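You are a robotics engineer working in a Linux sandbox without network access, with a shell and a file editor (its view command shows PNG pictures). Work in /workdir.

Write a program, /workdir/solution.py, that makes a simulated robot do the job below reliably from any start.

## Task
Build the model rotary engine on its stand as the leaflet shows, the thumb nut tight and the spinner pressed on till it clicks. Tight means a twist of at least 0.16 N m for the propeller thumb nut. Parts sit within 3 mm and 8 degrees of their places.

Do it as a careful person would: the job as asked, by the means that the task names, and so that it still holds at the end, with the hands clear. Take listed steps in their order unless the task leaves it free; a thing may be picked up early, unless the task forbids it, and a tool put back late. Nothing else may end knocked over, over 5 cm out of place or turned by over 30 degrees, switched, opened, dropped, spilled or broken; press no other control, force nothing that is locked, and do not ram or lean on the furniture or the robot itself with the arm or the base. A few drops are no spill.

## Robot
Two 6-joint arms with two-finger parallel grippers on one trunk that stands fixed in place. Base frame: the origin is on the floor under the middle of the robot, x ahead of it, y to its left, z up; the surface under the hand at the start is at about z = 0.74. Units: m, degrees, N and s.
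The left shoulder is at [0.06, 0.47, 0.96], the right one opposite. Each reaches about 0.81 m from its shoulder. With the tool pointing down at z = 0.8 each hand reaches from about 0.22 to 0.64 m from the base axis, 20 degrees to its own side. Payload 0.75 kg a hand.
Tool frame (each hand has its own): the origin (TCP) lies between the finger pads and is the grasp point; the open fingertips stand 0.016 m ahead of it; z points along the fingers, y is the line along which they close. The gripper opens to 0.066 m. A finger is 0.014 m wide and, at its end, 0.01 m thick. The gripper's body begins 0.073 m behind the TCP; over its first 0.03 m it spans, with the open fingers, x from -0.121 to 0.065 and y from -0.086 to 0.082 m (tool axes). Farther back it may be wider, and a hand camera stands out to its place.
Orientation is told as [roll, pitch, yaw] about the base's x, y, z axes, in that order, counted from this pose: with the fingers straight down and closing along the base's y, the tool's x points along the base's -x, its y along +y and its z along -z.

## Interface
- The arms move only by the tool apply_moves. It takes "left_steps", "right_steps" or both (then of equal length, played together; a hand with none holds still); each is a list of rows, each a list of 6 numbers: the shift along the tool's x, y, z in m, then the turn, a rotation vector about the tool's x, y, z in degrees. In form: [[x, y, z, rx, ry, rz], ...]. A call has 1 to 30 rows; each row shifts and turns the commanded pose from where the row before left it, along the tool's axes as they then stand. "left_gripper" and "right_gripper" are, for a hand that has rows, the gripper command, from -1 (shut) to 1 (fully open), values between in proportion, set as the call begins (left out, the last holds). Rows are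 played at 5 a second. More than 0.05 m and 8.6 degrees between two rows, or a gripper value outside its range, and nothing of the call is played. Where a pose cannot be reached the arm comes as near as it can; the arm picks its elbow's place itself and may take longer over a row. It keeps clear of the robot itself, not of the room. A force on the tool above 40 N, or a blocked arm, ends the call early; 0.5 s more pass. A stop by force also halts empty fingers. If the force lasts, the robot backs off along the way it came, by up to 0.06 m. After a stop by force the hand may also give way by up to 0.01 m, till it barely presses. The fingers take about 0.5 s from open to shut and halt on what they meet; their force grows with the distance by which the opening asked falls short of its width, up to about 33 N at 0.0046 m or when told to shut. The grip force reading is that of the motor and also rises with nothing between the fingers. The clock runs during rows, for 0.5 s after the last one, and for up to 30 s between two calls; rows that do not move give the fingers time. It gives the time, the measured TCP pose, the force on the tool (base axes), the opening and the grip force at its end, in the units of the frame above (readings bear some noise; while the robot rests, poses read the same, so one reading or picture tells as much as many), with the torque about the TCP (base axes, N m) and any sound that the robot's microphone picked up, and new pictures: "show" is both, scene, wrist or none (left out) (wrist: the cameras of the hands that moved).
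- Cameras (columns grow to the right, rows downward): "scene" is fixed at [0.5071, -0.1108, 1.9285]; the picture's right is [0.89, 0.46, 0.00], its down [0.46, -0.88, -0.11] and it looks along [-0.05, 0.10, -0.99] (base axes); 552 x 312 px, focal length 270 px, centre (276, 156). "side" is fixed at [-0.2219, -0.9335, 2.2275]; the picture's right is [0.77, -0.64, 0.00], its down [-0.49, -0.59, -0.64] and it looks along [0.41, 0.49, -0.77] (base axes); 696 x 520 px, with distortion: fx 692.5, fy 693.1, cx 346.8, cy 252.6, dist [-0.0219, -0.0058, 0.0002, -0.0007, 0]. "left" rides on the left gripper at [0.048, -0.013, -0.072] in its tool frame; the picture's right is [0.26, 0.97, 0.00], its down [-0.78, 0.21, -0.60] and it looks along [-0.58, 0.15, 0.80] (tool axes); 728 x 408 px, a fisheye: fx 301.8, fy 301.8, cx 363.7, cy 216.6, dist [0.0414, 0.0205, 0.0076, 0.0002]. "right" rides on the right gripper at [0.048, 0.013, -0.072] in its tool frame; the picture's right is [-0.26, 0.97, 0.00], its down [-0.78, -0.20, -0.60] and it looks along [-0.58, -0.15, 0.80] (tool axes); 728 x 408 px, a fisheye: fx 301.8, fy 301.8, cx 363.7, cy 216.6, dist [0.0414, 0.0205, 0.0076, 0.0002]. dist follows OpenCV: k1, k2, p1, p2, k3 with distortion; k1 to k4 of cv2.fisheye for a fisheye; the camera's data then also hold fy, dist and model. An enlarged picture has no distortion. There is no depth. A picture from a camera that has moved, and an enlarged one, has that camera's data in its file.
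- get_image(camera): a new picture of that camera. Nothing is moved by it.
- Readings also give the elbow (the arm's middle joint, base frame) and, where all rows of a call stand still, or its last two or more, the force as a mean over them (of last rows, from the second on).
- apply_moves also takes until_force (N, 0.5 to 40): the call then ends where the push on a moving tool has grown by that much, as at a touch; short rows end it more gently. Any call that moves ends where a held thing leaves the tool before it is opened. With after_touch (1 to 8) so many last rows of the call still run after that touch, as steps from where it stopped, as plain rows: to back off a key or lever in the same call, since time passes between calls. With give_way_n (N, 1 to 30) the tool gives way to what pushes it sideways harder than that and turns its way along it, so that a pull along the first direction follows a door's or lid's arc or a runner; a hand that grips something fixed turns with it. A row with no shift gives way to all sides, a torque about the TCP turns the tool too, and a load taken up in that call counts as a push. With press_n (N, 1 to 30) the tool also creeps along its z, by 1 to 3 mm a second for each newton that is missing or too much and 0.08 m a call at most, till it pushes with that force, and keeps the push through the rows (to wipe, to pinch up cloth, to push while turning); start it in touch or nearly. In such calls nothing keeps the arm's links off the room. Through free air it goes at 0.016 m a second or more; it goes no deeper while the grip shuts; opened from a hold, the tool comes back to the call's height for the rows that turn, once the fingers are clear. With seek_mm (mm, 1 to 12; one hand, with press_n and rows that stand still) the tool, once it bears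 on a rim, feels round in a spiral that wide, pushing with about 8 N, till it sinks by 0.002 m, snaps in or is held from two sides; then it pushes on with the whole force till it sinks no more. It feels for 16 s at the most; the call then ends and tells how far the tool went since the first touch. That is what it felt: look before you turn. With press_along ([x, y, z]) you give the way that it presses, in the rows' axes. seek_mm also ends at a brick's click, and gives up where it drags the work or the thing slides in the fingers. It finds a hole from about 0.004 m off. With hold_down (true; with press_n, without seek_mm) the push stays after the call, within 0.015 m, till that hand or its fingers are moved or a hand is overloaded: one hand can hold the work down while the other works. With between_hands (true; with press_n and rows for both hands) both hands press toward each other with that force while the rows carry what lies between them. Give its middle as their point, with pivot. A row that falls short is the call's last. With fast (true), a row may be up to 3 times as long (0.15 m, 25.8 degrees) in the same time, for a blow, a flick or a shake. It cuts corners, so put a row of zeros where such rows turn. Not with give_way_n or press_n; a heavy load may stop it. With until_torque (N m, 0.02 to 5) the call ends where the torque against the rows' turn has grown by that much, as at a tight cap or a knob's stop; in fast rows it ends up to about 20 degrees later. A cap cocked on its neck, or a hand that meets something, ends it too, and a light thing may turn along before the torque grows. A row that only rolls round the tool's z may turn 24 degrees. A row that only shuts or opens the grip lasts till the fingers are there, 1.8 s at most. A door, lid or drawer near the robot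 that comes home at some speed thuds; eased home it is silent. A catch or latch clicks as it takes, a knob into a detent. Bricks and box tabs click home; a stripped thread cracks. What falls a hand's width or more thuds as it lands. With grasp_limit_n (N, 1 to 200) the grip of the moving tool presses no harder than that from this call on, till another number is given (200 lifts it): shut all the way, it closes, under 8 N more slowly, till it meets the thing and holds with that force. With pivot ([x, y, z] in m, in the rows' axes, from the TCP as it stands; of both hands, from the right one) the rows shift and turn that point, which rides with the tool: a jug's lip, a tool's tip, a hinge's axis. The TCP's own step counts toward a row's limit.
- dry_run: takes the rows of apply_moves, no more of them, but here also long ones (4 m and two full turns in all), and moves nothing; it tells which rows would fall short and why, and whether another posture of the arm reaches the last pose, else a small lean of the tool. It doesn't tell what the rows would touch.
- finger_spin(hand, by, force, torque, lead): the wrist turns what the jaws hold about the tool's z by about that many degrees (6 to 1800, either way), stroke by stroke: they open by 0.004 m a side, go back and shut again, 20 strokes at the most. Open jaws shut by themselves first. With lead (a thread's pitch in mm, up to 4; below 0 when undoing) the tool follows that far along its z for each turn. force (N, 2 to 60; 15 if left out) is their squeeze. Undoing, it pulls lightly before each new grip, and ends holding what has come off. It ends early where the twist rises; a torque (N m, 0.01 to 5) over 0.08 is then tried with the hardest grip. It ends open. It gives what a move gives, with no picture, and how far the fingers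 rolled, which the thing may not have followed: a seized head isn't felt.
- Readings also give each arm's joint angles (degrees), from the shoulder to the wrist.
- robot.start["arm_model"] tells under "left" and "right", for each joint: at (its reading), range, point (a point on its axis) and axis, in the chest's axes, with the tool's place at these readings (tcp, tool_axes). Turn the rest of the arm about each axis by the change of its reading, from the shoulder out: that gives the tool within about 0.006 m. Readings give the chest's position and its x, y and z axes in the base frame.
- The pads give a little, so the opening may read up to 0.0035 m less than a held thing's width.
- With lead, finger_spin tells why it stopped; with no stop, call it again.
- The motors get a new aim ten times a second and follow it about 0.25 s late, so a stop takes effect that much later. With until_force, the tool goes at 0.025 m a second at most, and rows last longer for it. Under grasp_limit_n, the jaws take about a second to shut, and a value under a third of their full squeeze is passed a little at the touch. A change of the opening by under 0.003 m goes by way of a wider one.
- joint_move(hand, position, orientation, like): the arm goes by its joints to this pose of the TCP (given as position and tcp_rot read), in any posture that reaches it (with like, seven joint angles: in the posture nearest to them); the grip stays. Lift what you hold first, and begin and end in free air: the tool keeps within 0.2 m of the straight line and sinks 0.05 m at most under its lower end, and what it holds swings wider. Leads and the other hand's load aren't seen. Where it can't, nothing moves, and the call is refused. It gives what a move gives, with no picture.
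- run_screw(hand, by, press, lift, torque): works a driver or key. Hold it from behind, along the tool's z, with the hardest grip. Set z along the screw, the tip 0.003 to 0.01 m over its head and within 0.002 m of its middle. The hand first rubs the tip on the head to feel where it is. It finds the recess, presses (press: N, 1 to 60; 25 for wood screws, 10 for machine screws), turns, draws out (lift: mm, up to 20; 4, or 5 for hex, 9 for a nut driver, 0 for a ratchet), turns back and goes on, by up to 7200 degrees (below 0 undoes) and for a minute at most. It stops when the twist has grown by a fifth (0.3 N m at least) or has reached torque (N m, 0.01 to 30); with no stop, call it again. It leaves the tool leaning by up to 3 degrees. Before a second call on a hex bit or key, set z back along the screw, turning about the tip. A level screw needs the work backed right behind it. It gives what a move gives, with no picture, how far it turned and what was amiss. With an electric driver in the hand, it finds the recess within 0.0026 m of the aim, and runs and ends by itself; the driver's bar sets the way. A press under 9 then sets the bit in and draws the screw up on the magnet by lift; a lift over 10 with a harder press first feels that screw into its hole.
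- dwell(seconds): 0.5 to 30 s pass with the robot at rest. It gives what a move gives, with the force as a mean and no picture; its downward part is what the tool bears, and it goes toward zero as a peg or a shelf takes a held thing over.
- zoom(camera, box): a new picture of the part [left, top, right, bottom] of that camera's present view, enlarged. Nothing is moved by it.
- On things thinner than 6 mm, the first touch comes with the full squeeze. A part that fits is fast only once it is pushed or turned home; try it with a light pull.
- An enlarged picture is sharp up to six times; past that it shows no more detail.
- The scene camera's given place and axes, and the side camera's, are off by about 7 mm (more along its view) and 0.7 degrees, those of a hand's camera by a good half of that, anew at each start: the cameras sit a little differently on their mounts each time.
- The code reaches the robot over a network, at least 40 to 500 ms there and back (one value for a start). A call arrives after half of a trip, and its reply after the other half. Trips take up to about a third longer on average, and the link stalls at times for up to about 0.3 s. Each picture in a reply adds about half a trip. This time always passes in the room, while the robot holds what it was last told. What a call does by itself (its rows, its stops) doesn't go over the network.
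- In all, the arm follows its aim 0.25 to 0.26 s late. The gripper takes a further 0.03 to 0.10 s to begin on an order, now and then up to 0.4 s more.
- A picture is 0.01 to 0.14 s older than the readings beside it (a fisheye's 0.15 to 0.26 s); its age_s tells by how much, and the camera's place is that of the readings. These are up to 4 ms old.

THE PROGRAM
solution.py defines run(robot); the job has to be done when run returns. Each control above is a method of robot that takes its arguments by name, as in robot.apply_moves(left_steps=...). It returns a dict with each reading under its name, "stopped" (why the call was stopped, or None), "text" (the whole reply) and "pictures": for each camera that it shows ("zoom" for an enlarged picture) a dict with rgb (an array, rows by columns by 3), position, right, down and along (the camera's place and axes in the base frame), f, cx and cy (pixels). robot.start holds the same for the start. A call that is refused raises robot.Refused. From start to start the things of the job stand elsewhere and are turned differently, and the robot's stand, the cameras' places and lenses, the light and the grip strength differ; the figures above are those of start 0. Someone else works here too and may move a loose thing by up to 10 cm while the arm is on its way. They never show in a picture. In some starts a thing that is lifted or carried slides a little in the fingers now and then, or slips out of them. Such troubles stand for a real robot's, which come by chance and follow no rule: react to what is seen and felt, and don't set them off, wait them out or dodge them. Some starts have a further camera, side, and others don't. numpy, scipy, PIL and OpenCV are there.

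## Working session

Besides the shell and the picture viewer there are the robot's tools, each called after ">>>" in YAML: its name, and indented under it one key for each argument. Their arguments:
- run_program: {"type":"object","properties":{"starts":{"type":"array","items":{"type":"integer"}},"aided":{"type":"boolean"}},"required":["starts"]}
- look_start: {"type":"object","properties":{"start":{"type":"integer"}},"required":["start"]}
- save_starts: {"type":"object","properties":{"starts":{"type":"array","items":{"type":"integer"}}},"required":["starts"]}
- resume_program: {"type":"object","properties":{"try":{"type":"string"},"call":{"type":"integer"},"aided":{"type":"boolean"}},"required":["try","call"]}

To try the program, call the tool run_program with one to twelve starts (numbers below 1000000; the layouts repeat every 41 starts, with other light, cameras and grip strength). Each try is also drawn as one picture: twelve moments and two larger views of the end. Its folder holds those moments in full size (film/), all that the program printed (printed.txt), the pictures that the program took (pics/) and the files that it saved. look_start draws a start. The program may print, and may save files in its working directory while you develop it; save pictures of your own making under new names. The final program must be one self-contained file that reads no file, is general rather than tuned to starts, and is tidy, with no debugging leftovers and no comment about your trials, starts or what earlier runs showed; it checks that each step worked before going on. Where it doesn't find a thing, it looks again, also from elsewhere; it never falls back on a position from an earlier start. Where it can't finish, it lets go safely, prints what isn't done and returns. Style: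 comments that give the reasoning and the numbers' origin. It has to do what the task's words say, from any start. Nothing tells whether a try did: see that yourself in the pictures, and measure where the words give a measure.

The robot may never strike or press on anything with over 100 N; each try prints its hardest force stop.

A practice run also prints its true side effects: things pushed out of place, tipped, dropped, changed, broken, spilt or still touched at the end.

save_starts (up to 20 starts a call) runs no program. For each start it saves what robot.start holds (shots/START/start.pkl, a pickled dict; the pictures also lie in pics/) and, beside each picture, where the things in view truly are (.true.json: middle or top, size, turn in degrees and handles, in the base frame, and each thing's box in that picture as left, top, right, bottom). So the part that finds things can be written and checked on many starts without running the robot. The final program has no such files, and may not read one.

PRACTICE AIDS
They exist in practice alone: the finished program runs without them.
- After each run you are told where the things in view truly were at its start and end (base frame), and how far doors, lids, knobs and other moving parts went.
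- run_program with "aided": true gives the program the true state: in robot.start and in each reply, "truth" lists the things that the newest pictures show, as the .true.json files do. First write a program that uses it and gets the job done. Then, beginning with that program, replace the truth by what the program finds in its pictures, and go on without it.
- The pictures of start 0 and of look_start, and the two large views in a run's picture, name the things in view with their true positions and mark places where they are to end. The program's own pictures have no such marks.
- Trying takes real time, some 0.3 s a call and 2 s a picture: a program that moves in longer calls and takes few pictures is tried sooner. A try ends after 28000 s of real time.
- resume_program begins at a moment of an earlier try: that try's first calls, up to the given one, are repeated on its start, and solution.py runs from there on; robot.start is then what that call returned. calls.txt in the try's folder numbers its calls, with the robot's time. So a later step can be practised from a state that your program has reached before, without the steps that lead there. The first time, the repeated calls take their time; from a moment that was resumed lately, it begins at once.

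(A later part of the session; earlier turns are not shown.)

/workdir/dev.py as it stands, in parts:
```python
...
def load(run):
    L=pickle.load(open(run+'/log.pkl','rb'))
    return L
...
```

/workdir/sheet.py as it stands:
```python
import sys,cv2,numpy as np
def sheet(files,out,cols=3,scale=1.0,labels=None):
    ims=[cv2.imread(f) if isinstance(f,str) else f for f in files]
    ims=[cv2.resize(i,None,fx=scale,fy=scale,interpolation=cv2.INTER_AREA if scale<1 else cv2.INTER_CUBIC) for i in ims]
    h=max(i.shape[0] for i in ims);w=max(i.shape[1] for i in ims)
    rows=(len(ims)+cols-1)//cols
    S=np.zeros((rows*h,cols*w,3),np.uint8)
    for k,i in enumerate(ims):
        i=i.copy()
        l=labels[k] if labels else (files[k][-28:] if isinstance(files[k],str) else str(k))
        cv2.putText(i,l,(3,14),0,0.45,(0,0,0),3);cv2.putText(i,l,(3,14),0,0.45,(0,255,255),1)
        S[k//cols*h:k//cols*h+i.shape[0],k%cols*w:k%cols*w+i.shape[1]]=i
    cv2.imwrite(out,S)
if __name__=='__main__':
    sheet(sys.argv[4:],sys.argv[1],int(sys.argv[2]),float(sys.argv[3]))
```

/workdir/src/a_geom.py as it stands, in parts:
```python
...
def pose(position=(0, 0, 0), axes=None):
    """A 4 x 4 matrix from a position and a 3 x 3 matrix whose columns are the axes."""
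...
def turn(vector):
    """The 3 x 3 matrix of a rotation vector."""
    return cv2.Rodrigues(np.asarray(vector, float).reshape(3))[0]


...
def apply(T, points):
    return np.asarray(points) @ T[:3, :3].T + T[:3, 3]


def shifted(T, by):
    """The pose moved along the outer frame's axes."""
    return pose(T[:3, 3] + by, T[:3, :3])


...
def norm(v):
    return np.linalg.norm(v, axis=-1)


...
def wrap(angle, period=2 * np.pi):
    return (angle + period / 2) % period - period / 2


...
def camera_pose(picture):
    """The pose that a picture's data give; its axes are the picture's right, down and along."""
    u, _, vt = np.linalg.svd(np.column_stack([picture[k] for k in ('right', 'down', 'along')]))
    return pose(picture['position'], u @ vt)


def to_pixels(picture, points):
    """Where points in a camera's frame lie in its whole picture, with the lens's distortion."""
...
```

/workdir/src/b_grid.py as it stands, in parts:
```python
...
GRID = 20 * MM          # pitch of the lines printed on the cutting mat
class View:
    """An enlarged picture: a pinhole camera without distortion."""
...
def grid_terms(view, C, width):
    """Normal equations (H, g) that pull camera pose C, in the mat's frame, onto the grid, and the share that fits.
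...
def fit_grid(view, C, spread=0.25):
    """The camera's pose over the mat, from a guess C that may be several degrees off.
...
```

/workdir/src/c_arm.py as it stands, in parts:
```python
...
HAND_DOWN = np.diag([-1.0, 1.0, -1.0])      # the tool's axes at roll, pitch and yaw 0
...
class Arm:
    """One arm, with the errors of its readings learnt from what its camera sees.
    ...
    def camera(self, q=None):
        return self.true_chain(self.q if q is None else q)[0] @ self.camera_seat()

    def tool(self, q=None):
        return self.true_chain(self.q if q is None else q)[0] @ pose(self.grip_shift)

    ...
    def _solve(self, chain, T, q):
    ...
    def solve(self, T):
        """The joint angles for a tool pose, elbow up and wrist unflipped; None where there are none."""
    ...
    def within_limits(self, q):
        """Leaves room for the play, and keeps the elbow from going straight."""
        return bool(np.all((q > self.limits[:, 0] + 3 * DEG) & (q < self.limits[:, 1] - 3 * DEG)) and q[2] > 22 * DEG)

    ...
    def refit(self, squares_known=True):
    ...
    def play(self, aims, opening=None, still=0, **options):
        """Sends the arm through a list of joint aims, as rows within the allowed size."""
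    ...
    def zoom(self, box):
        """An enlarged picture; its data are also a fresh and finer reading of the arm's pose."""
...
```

```bash
cd /workdir; cat >> src/c_arm.py <<'E'

    def zoom_on(self, points, margin=6):
        """An enlarged picture of some points in the mat's frame."""
        pixels = to_pixels(self.lens, apply(inv(self.camera()), points))
        size = np.array(self.lens['rgb'].shape[1::-1])
        low = np.clip(pixels.min(0) - margin, 0, size - 40)
        return self.zoom([*low, *np.clip(pixels.max(0) + margin, low + 40, size)])

    def follow(self, path, **options):
        """Moves through joint angles, each joint led by its play in the direction that it turns."""
        aims, last = [], self.q
        for q in path:
            way = np.clip((q - last) / (0.05 * DEG), -1, 1)
            aims.append(q + self.slack + way * self.PLAY)
            last = q
        return self.play(aims, **options)

    def line(self, T, step=0.04):
        """Joint angles along the straight way to a tool pose; None if that way is out of reach."""
        goal, here = self.solve(T), self.tool()
        if goal is None:
            return None
        count = int(max(1, np.ceil(norm(T[:3, 3] - here[:3, 3]) / step), np.ceil(np.abs(goal - self.q).max() / (8 * DEG))))
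        path = []
        for i in range(1, count):
            q = self.q + (goal - self.q) * i / count
            place = here[:3, 3] + (T[:3, 3] - here[:3, 3]) * i / count
            exact = self._solve(self.true_chain, pose(place, self.tool(q)[:3, :3]) @ pose(-self.grip_shift), q)
            path.append(exact if exact is not None and self.within_limits(exact) else q)
        return path + [goal]
E
cat > dev2.py <<'E'
import sys,os,pickle; sys.path.insert(0,'/workdir/src')
from c_arm import *
np.set_printoptions(precision=2,suppress=True,linewidth=200)
def down(p,yaw=0,pitch=0,roll=0): return pose(p,turn(Z*yaw*DEG)@turn(-Y*pitch*DEG)@turn(X*roll*DEG)@HAND_DOWN)
LOG=[]
def keep(v,tag,**k):
    f='im%03d.jpg'%len(LOG); cv2.imwrite(f,v.rgb[...,::-1],[1,98,cv2.IMWRITE_JPEG_SAMPLING_FACTOR,cv2.IMWRITE_JPEG_SAMPLING_FACTOR_444])
    d={a:b for a,b in v.__dict__.items() if a!='rgb' and not a.startswith('_')}; d.update(k,tag=tag,file=os.path.abspath(f)); LOG.append(d); pickle.dump(LOG,open('views.pkl','wb'))
def views(run):
    out=[]
    for d in pickle.load(open(run+'/views.pkl','rb')):
        v=View.__new__(View); v.__dict__.update(d); v._lines=None; v.rgb=cv2.imread(d['file'])[...,::-1].copy(); out.append(v)
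    return out
def ball(p,r): return np.array(p)+r*np.r_[np.eye(3),-np.eye(3)]
def go(a,T,**k):
    path=a.line(T)
    if path is None: print('unreachable',T[:3,3]); return None
    r=a.follow(path,**k)
    if r['stopped']: print('STOP',r['stopped'])
    return r
def travel(a,T,z=0.22,**k):
    H=a.tool()
    if H[2,3]<z-0.02: go(a,shifted(H,Z*(z-H[2,3])))
    if T[2,3]<z-0.02: go(a,shifted(T,Z*(z-T[2,3])))
    return go(a,T,**k)
def calibrate(a,spots):
    obs=[]
    for p,yaw,pitch,roll in spots:
        go(a,down(p,yaw,pitch,roll),still=3)
        v=a.zoom([215,0,470,260]); C=fit_grid(v,v.pose)
        if C is None: print('no grid'); continue
        H=grid_terms(v,C,0.5)[0]/0.3**2
        a.sightings.append((v.q,C,np.linalg.inv(H)+np.diag(np.r_[[0.2*MM]*3,[0.04*DEG]*3]**2))); a.refit(False)
    miss=np.array([gap(a.camera(q),C)[:2] for q,C,_ in a.sightings]); ph=np.angle(np.exp(2j*np.pi*miss/GRID).sum(0))/2/np.pi*GRID
    print('phase',ph/MM,wrap(miss-ph,GRID).T/MM)
    a.sightings=[(q,shifted(C,np.r_[ph+wrap(m-ph,GRID)-m,0]),S) for (q,C,S),m in zip(a.sightings,miss)]; a.refit(); a.refit()
    print('errors',a.errors/a.SPREAD); print(np.array([gap(a.camera(q),C)/np.r_[[MM]*3,[DEG]*3] for q,C,_ in a.sightings]))
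E
cat > solution.py <<'E'
import sys; sys.path.insert(0,'/workdir')
from dev2 import *
def run(robot):
    pickle.dump(robot.start,open('start.pkl','wb'))
    mat=pose([0,0,0.749]); L,R=Arm(robot,'left',mat),Arm(robot,'right',mat)
    side=robot.start['pictures']['side']; Cs=inv(mat)@camera_pose(side)
    def from_side(u,v,z):
        d=Cs[:3,:3]@[(u-side['cx'])/side['f'],(v-side['cy'])/side['f'],1]; return Cs[:3,3]+d*(z-Cs[2,3])/d[2]
    S=from_side(321,243,0.02); print('stand',S*1000)
    go(L,down([0.3,0.4,0.25]))
    for a,sg in((R,-1),(L,1)):
        calibrate(a,[([0.42,sg*0.26,0.15],-sg*40,0,0),([0.5,sg*0.3,0.12],-sg*40+100,10,0),([0.42,sg*0.22,0.16],-sg*40-100,0,0),([0.36,sg*0.33,0.10],0,-10,15),([0.5,sg*0.22,0.2],-sg*40,25,-10),([0.38,sg*0.12,0.16],-sg*40,10,10)])
        go(a,down([0.3,sg*0.4,0.25]))
    def clear(T):
        pts=apply(inv(T),S+np.outer(np.linspace(0,0.15,12),Z))
        body=(pts[:,0]>-0.14)&(pts[:,0]<0.085)&(np.abs(pts[:,1])<0.105)&(pts[:,2]<-0.05)
        fing=(np.abs(pts[:,0])<0.04)&(np.abs(pts[:,1])<0.08)&(pts[:,2]<0.035)
        low=apply(T,[[0,0.04,0.016],[0,-0.04,0.016],[0.065,0,-0.06],[-0.121,0,-0.073]])
        return not(body|fing).any() and low[:,2].min()>0.03 and low[:,0].max()<0.76
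    def view(a,p,r,tag,dirs,dist=0.16,n=3):
        k=0
        for yaw,pitch,beta in dirs:
            for dd in (0,0.02,0.04):
                T=down([0,0,0],yaw,pitch); T[:3,3]=p-T[:3,:3]@(a.seat[:3,3]+(dist+dd)*np.array([-np.sin(beta*DEG),0,np.cos(beta*DEG)]))
                if a.solve(T) is not None and clear(T): break
            else: continue
            travel(a,T,z=0.2 if norm(p[:2]-S[:2])<0.25 or k==0 else 0.0,still=3); v=a.zoom_on(ball(p,r)); keep(v,tag,side=a.side,target=p); k+=1
            if k>=n: break
        print(tag,k)
    tr={}
    for t in robot.start['truth']: tr.setdefault(t['name'],[]).append(np.array(t['centre'])-[0,0,0.749])
    for a,sg in((R,-1),(L,1)):
        D=[(-sg*40,-5,12),(-sg*40,35,25),(-sg*40+90,25,25),(-sg*40-90,25,25),(-sg*20,30,25)]
        if a is R:
            items=[('case',tr['crankcase'][0],0.042,4),('cover',tr['crankcase cover'][0],0.04,2),('rods',tr['push rod ring'][0],0.085,3),('boss',tr['propeller boss'][0],0.03,2),
              ('washer',from_side(331,410,0.004),0.035,2),('nut',from_side(370,359,0.008),0.035,3),('spinner',from_side(227,355,0.01),0.035,3),('prop',tr['wooden propeller'][0],0.05,2)]
        else:
            c=tr['finned cylinder']
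            items=[('ring',tr['mounting ring'][0],0.035,2),('intake',tr['intake pipe ring'][0],0.085,3),('cyl',c[8],0.035,4),('cyl122',c[3],0.035,3)]
        for tag,p,r,n in items: view(a,p,r,tag,D,n=n,dist=0.15 if r<0.06 else 0.2)
        view(a,S+Z*0.05,0.085,'stand',[(-sg*45,45,30),(-sg*45,20,20),(-sg*10,40,30)],dist=0.22)
        view(a,S+Z*0.105,0.035,'tips',[(-sg*45,50,30),(-sg*45,30,25)],dist=0.13,n=2)
        if a is R: view(a,tr['wooden propeller'][0],0.14,'prop',[(0,-5,12),(0,20,20)],dist=0.28,n=2)
        travel(a,down([0.3,sg*0.4,0.25]))
    pickle.dump({a.side:(a.errors,a.sightings) for a in(L,R)},open('cal.pkl','wb'))
    # small steps at far reach
    go(L,down([0.47,0.04,0.22],-45,25),still=3); rec=[]
    st=np.array([0.03,0.12,0.07,0.15,0.05,0.1])*DEG
    for s in [4]*3+[1]*6+[-4]*5+[-1]*10+[4]*4+[1]*10:
        L.play([L.aim+st*s]); rec.append(np.r_[L.aim,L.q]/DEG)
    np.save('steps.npy',rec)
E
```

```text
(no output)
```

>>> run_program:
  starts: [3]
  aided: true

```text
start 3: the program ran to its end; ended at 378 s after 211 calls; force stops 0; side effects: none; picture: runs/006_start3/film.png
truly, at the start (base frame, m): mounting ring middle [0.601, 0.149, 0.755], turned -103.0 degrees; intake pipe ring middle [0.645, 0.398, 0.757], turned -29.0 degrees; crankcase middle [0.585, -0.149, 0.759], turned -90.0 degrees; finned cylinder middle [0.321, 0.431, 0.763], turned 84.0 degrees; finned cylinder middle [0.319, 0.371, 0.763], turned 20.0 degrees; finned cylinder middle [0.5, 0.21, 0.763], turned 109.0 degrees; finned cylinder middle [0.492, 0.493, 0.749], turned -156.0 degrees; finned cylinder middle [0.374, 0.437, 0.763], turned 71.0 degrees; finned cylinder middle [0.523, 0.14, 0.763], turned -108.0 degrees; finned cylinder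 middle [0.435, 0.414, 0.763], turned -90.0 degrees; finned cylinder middle [0.45, 0.144, 0.763], turned -5.0 degrees; finned cylinder middle [0.364, 0.26, 0.763], turned -19.0 degrees; crankcase cover middle [0.415, -0.125, 0.754], turned 114.0 degrees; push rod ring middle [0.649, -0.344, 0.756], turned -44.0 degrees; propeller boss middle [0.415, -0.386, 0.754], turned 163.0 degrees; wooden propeller middle [0.298, 0.036, 0.756], turned -90.0 degrees
truly, at the end (base frame, m): mounting ring middle [0.601, 0.149, 0.755], turned -104.0 degrees; intake pipe ring middle [0.645, 0.398, 0.757], turned -29.0 degrees; crankcase middle [0.585, -0.149, 0.759], turned -90.0 degrees; finned cylinder middle [0.321, 0.431, 0.763], turned 83.0 degrees; finned cylinder middle [0.319, 0.371, 0.763], turned 20.0 degrees; finned cylinder middle [0.5, 0.21, 0.763], turned 109.0 degrees; finned cylinder middle [0.492, 0.493, 0.749], turned -156.0 degrees; finned cylinder middle [0.374, 0.437, 0.763], turned 71.0 degrees; finned cylinder middle [0.523, 0.14, 0.763], turned -108.0 degrees; finned cylinder middle [0.435, 0.414, 0.763], turned -90.0 degrees; finned cylinder middle [0.45, 0.144, 0.763], turned -5.0 degrees; finned cylinder middle [0.364, 0.26, 0.763], turned -19.0 degrees; crankcase cover middle [0.415, -0.125, 0.754], turned 114.0 degrees; push rod ring middle [0.649, -0.344, 0.756], turned -44.0 degrees; propeller boss middle [0.415, -0.386, 0.754], turned 163.0 degrees; wooden propeller middle [0.298, 0.036, 0.756], turned -90.0 degrees
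stand [504.16  15.75  20.  ]
phase [ 5.75 -6.68] [[-0.12 -1.26  1.17  0.71  0.01 -0.51]
 [ 0.66 -1.   -0.93  0.04  0.72  0.49]]
errors [-0.38 -0.15 -0.1   1.39  0.81 -0.47  0.38 -0.54 -0.21  0.17  0.49 -0.15 -0.82 -0.12  0.44 -0.26  0.57 -0.11  0.01 -0.48 -0.29]
[[ 0.05  0.14  0.08  0.    0.01  0.01]
 [ 0.04  0.01  0.02 -0.02 -0.   -0.01]
 [ 0.06 -0.05  0.16 -0.    0.03 -0.03]
 [-0.09 -0.12 -0.07  0.03 -0.01  0.01]
 [ 0.07  0.09 -0.09 -0.02 -0.02  0.02]
 [-0.13 -0.07 -0.12  0.01 -0.01 -0.  ]]
phase [-9.44 -5.64] [[ 1.   -1.44 -1.02  1.32  0.31 -0.18]
 [-0.23  0.8  -1.5  -0.05  1.24 -0.28]]
errors [ 0.19  0.08 -0.06 -0.47  1.29 -0.1  -0.68 -0.35 -0.15  0.1  -0.08 -0.08  0.19  0.67 -0.15  0.58  0.74 -0.05  0.04  0.03 -0.23]
[[-0.01  0.11  0.18 -0.02 -0.01 -0.  ]
 [-0.16 -0.11  0.06  0.   -0.02 -0.  ]
 [-0.11  0.11 -0.3  -0.   -0.01  0.01]
 [ 0.15 -0.06  0.13 -0.    0.05 -0.02]
 [ 0.08 -0.03  0.11  0.03  0.01 -0.01]
 [ 0.05 -0.01 -0.17 -0.02 -0.03  0.03]]
case 2
cover 2
rods 3
boss 2
washer 2
nut 3
spinner 3
unreachable [0.32 0.04 0.2 ]
prop 2
unreachable [ 0.52 -0.84  0.2 ]
stand 3
unreachable [ 0.54 -0.68  0.2 ]
unreachable [ 0.61 -0.63  0.2 ]
tips 2
unreachable [ 0.62 -0.56  0.2 ]
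unreachable [ 0.63 -0.59  0.2 ]
prop 2
ring 2
intake 3
cyl 4
cyl122 3
stand 3
tips 2
```

```bash
cd /workdir; cat > an5.py <<'E'
from dev2 import *
from sheet import sheet
V=views('runs/006_start3')
for i,v in enumerate(V): print(i,v.tag,round(v.f),v.q/DEG)
sel=lambda I,o,c,s: sheet([V[i].rgb[...,::-1] for i in I],o,c,s,['%d %s'%(i,V[i].tag) for i in I])
sel(range(0,24),'v/a.png',6,0.45)
r=np.load('runs/006_start3/steps.npy'); print(np.c_[r[:,6:]-r[0,6:],r[:,:6]-r[:,6:]])
E
python3 an5.py
```

```text
0 case 1272 [ 29.12  37.87  94.07  23.98  14.12 -34.79]
1 case 1138 [ 35.38  38.32  89.33 -20.75  23.04  29.51]
2 cover 1442 [ 43.61  17.86 125.46  67.63   1.97 -68.1 ]
3 cover 1373 [  31.38   43.55   74.05   25.02   70.86 -113.82]
4 rods 734 [ -0.99  35.2   93.22  43.44  36.76 -77.05]
5 rods 823 [ 28.11  45.06  65.64 -25.82  64.84  83.12]
6 rods 697 [  7.26  29.71  98.75  23.28  26.68 -35.61]
7 boss 1527 [ 14.24  23.42 102.88  -2.53  58.78 -29.92]
8 boss 1895 [  -8.13   12.19  141.07   73.43   28.71 -119.48]
9 washer 1354 [ 21.87  27.15  96.74  -1.87  61.12 -22.83]
10 washer 1394 [ 17.51   9.12 138.33  55.66   5.14 -80.55]
11 nut 2181 [ 17.73   8.79 138.35  49.05   1.52 -74.6 ]
12 nut 2184 [ 17.84   8.65 138.33  49.22   1.55 -74.9 ]
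13 nut 1697 [  13.94   32.24   87.21    8.15   68.56 -118.69]
14 spinner 1658 [ 53.55  15.74 116.85 -13.82  56.3   22.36]
15 spinner 2202 [ 55.51  -5.64 153.57 -35.13  16.09  42.5 ]
16 spinner 2358 [ 55.85  -7.42 153.69 -16.62  18.05  24.06]
17 prop 1712 [ 56.07  -7.43 153.54 -17.02  18.45  25.19]
18 prop 1884 [ -69.94    3.4   145.97   23.92   38.69 -137.54]
19 stand 2124 [-20.75  14.03 108.74  32.26  70.78 -75.23]
20 stand 386 [-34.1  68.2  12.5 -11.9 102.4 -66.2]
21 stand 344 [-24.41  54.2   41.16   3.06 101.68 -42.84]
22 tips 406 [-19.31  67.57  22.97  10.39  96.82 -37.02]
23 tips 412 [-13.9   63.74  38.2   15.51  85.81 -36.15]
24 prop 611 [-15.89  67.73  23.92  13.37  93.21 -35.68]
25 prop 538 [ -9.01  44.6   67.22  21.51  73.88 -31.42]
26 ring 1533 [ 24.25  41.78  86.8   28.95  17.35 -38.16]
27 ring 1400 [ 30.81  42.15  83.42 -11.39  22.81  21.65]
28 intake 798 [-10.1   34.85  95.15  50.3   33.94 -85.74]
29 intake 794 [ 20.39  41.73  73.89 -26.03  56.42  83.92]
30 intake 752 [ -1.66  29.18 101.85  29.64  21.62 -43.8 ]
31 cyl 1248 [ 31.5   23.75 103.13   1.49  55.32  -7.2 ]
32 cyl 1413 [ 31.15   7.92 143.33 -81.19   5.59  75.7 ]
33 cyl 1182 [ 51.    31.66 103.49 -30.85  65.39 125.9 ]
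34 cyl 1750 [  17.84   30.35   97.07   14.31   62.1  -110.11]
35 cyl122 1646 [  0.24  31.39  83.59 -14.19  69.16 -25.96]
36 cyl122 2068 [-22.52   8.76 125.08  35.2   26.11 -85.53]
37 cyl122 1374 [ 12.62  19.9  115.53 -46.83  47.26 101.49]
38 stand 550 [ 42.35  29.56 104.85 -37.63  11.34  36.47]
39 stand 526 [42.84 48.78 46.63 -8.52 71.87  5.64]
40 stand 675 [ 60.53  38.01  90.39 -55.65  38.29  92.85]
41 tips 1009 [  42.22   35.18   97.45 -120.11    4.81  119.11]
42 tips 1126 [42.94 36.45 77.08 -3.83 37.    3.09]
[[  0.     0.     0.     0.     0.     0.    -0.04  -7.77   3.94   5.38   1.43  -3.46]
 [  0.01   0.64   0.07   0.63   0.17   0.4    0.07  -7.93   4.15   5.35   1.47  -3.46]
 [  0.13   1.     0.03   1.54   0.29   0.56   0.07  -7.81   4.47   5.04   1.55  -3.22]
 [  0.24   1.18   0.32   1.59   0.2    0.73  -0.01  -7.87   4.24   5.14   1.68  -3.3 ]
 [  0.28   1.33   0.51   2.08   0.33   0.79  -0.02  -7.9    4.13   4.8    1.6   -3.25]
 [  0.26   1.46   0.45   2.1    0.37   0.76   0.03  -7.91   4.26   4.93   1.61  -3.13]
 [  0.24   1.66   0.41   2.41   0.57   1.05   0.08  -7.99   4.37   4.77   1.46  -3.31]
 [  0.25   1.68   0.44   2.4    0.53   1.06   0.1   -7.88   4.41   4.93   1.55  -3.23]
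 [  0.28   1.75   0.67   2.84   0.38   1.22   0.11  -7.84   4.25   4.64   1.75  -3.28]
 [  0.28   1.7    0.34   2.25   0.72   0.98  -0.01  -8.27   4.3    4.63   1.22  -3.45]
 [  0.27   1.7    0.24   1.66   0.57   0.46  -0.13  -8.75   4.12   4.62   1.16  -3.32]
 [  0.3    1.66  -0.16   0.62   0.48   0.59  -0.27  -9.19   4.23   5.05   1.06  -3.85]
 [  0.25   1.68  -0.26   0.43   0.26  -0.17  -0.35  -9.69   4.06   4.65   1.08  -3.49]
 [  0.26   1.68  -0.34  -0.58  -0.01  -0.06  -0.47 -10.17   3.86   5.06   1.15  -4.01]
 [  0.22   1.61  -0.31  -0.66  -0.3   -0.58  -0.47 -10.22   3.75   4.99   1.38  -3.58]
 [  0.16   1.55  -0.25  -0.71  -0.39  -0.7   -0.43 -10.27   3.63   4.89   1.42  -3.56]
 [  0.14   1.53  -0.43  -1.09  -0.19  -0.7   -0.45 -10.38   3.74   5.11   1.18  -3.67]
 [  0.14   1.23  -0.44  -1.39  -0.58  -0.69  -0.48 -10.2    3.67   5.27   1.52  -3.77]
 [  0.13   1.16  -0.37  -1.38  -0.58  -0.7   -0.5  -10.25   3.53   5.11   1.47  -3.87]
 [  0.14   1.2   -0.99  -1.68  -0.08  -0.65  -0.54 -10.4    4.09   5.26   0.92  -4.02]
 [  0.14   0.97  -0.73  -1.99  -0.81  -0.61  -0.57 -10.29   3.76   5.42   1.6   -4.16]
 [  0.08   0.66  -0.47  -1.97  -0.96  -0.66  -0.54 -10.1    3.43   5.25   1.7   -4.2 ]
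 [ -0.02   0.54  -0.41  -1.93  -1.06  -1.41  -0.47 -10.11   3.3    5.06   1.74  -3.55]
 [ -0.07   0.4   -0.31  -2.17  -1.13  -1.49  -0.45 -10.09   3.12   5.15   1.76  -3.58]
 [ -0.08   0.45  -0.2   -1.99  -1.15  -1.06  -0.32  -9.65   3.3    5.57   1.98  -3.61]
 [ -0.05   0.4   -0.29  -1.24  -0.29  -0.6   -0.23  -9.12   3.67   5.42   1.33  -3.66]
 [ -0.06   0.4   -0.35  -0.39  -0.36  -0.64  -0.09  -8.65   4.01   5.17   1.59  -3.22]
 [ -0.03   0.41  -0.36   0.37  -0.17  -0.23  -0.01  -8.18   4.3    5.01   1.6   -3.24]
 [  0.01   0.48   0.04   0.31  -0.34  -0.06  -0.01  -8.13   3.96   5.22   1.83  -3.3 ]
 [  0.01   0.44  -0.06   0.82   0.39  -0.09   0.02  -7.97   4.14   4.86   1.15  -3.18]
 [  0.04   0.53  -0.23   0.79   0.26  -0.04   0.01  -7.94   4.38   5.04   1.32  -3.12]
 [  0.11   0.65   0.02   0.74   0.3    0.15  -0.02  -7.94   4.2    5.24   1.34  -3.21]
 [  0.14   0.75   0.03   1.05   0.28   0.55  -0.02  -7.92   4.26   5.08   1.41  -3.52]
 [  0.2    1.    -0.19   1.05   0.54   0.61  -0.05  -8.05   4.55   5.23   1.19  -3.48]
 [  0.16   1.17  -0.07   1.61   0.71   0.46   0.01  -8.1    4.5    4.82   1.07  -3.23]
 [  0.16   1.24  -0.08   1.61   0.65   0.46   0.04  -8.05   4.58   4.97   1.18  -3.13]
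 [  0.18   1.42  -0.01   2.03   0.77   0.44   0.06  -8.11   4.58   4.7    1.11  -3.  ]
 [  0.19   1.46   0.28   2.09   0.45   0.51   0.07  -8.03   4.36   4.79   1.49  -2.98]]
```

View /workdir/v/a.png

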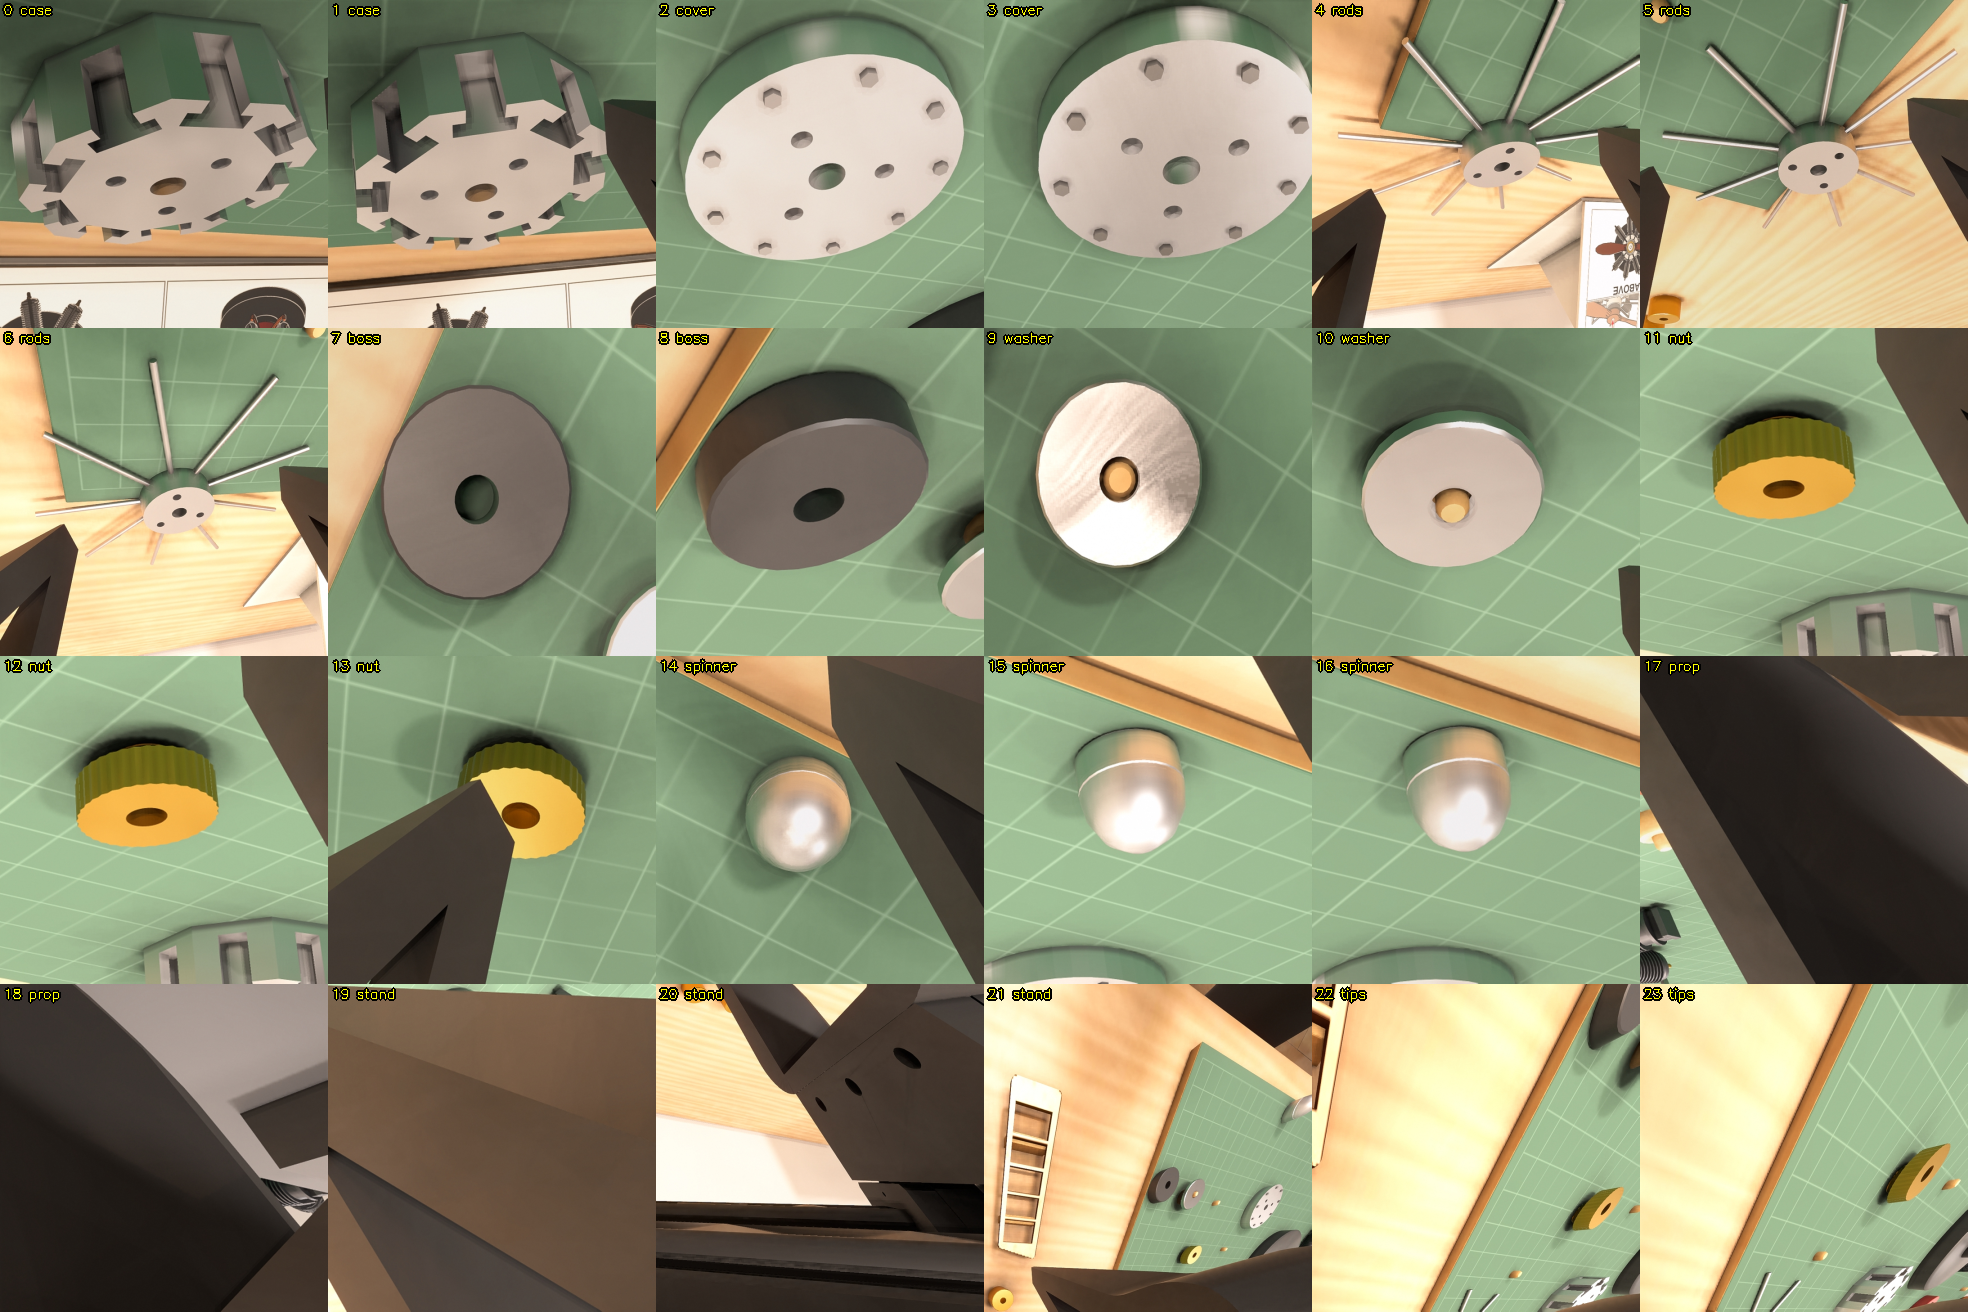

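```bash
cd /workdir; cat > an5.py <<'E'
from dev2 import *
from sheet import sheet
V=views('runs/006_start3')
sel=lambda I,o,c,s: sheet([V[i].rgb[::-1,::-1,::-1] for i in I],o,c,s,['%d %s'%(i,V[i].tag) for i in I])
sel([28,29,31,32,33,34,35,36,38,39,41,42],'v/a.png',4,0.68)
E
python3 an5.py
```

```text
(no output)
```

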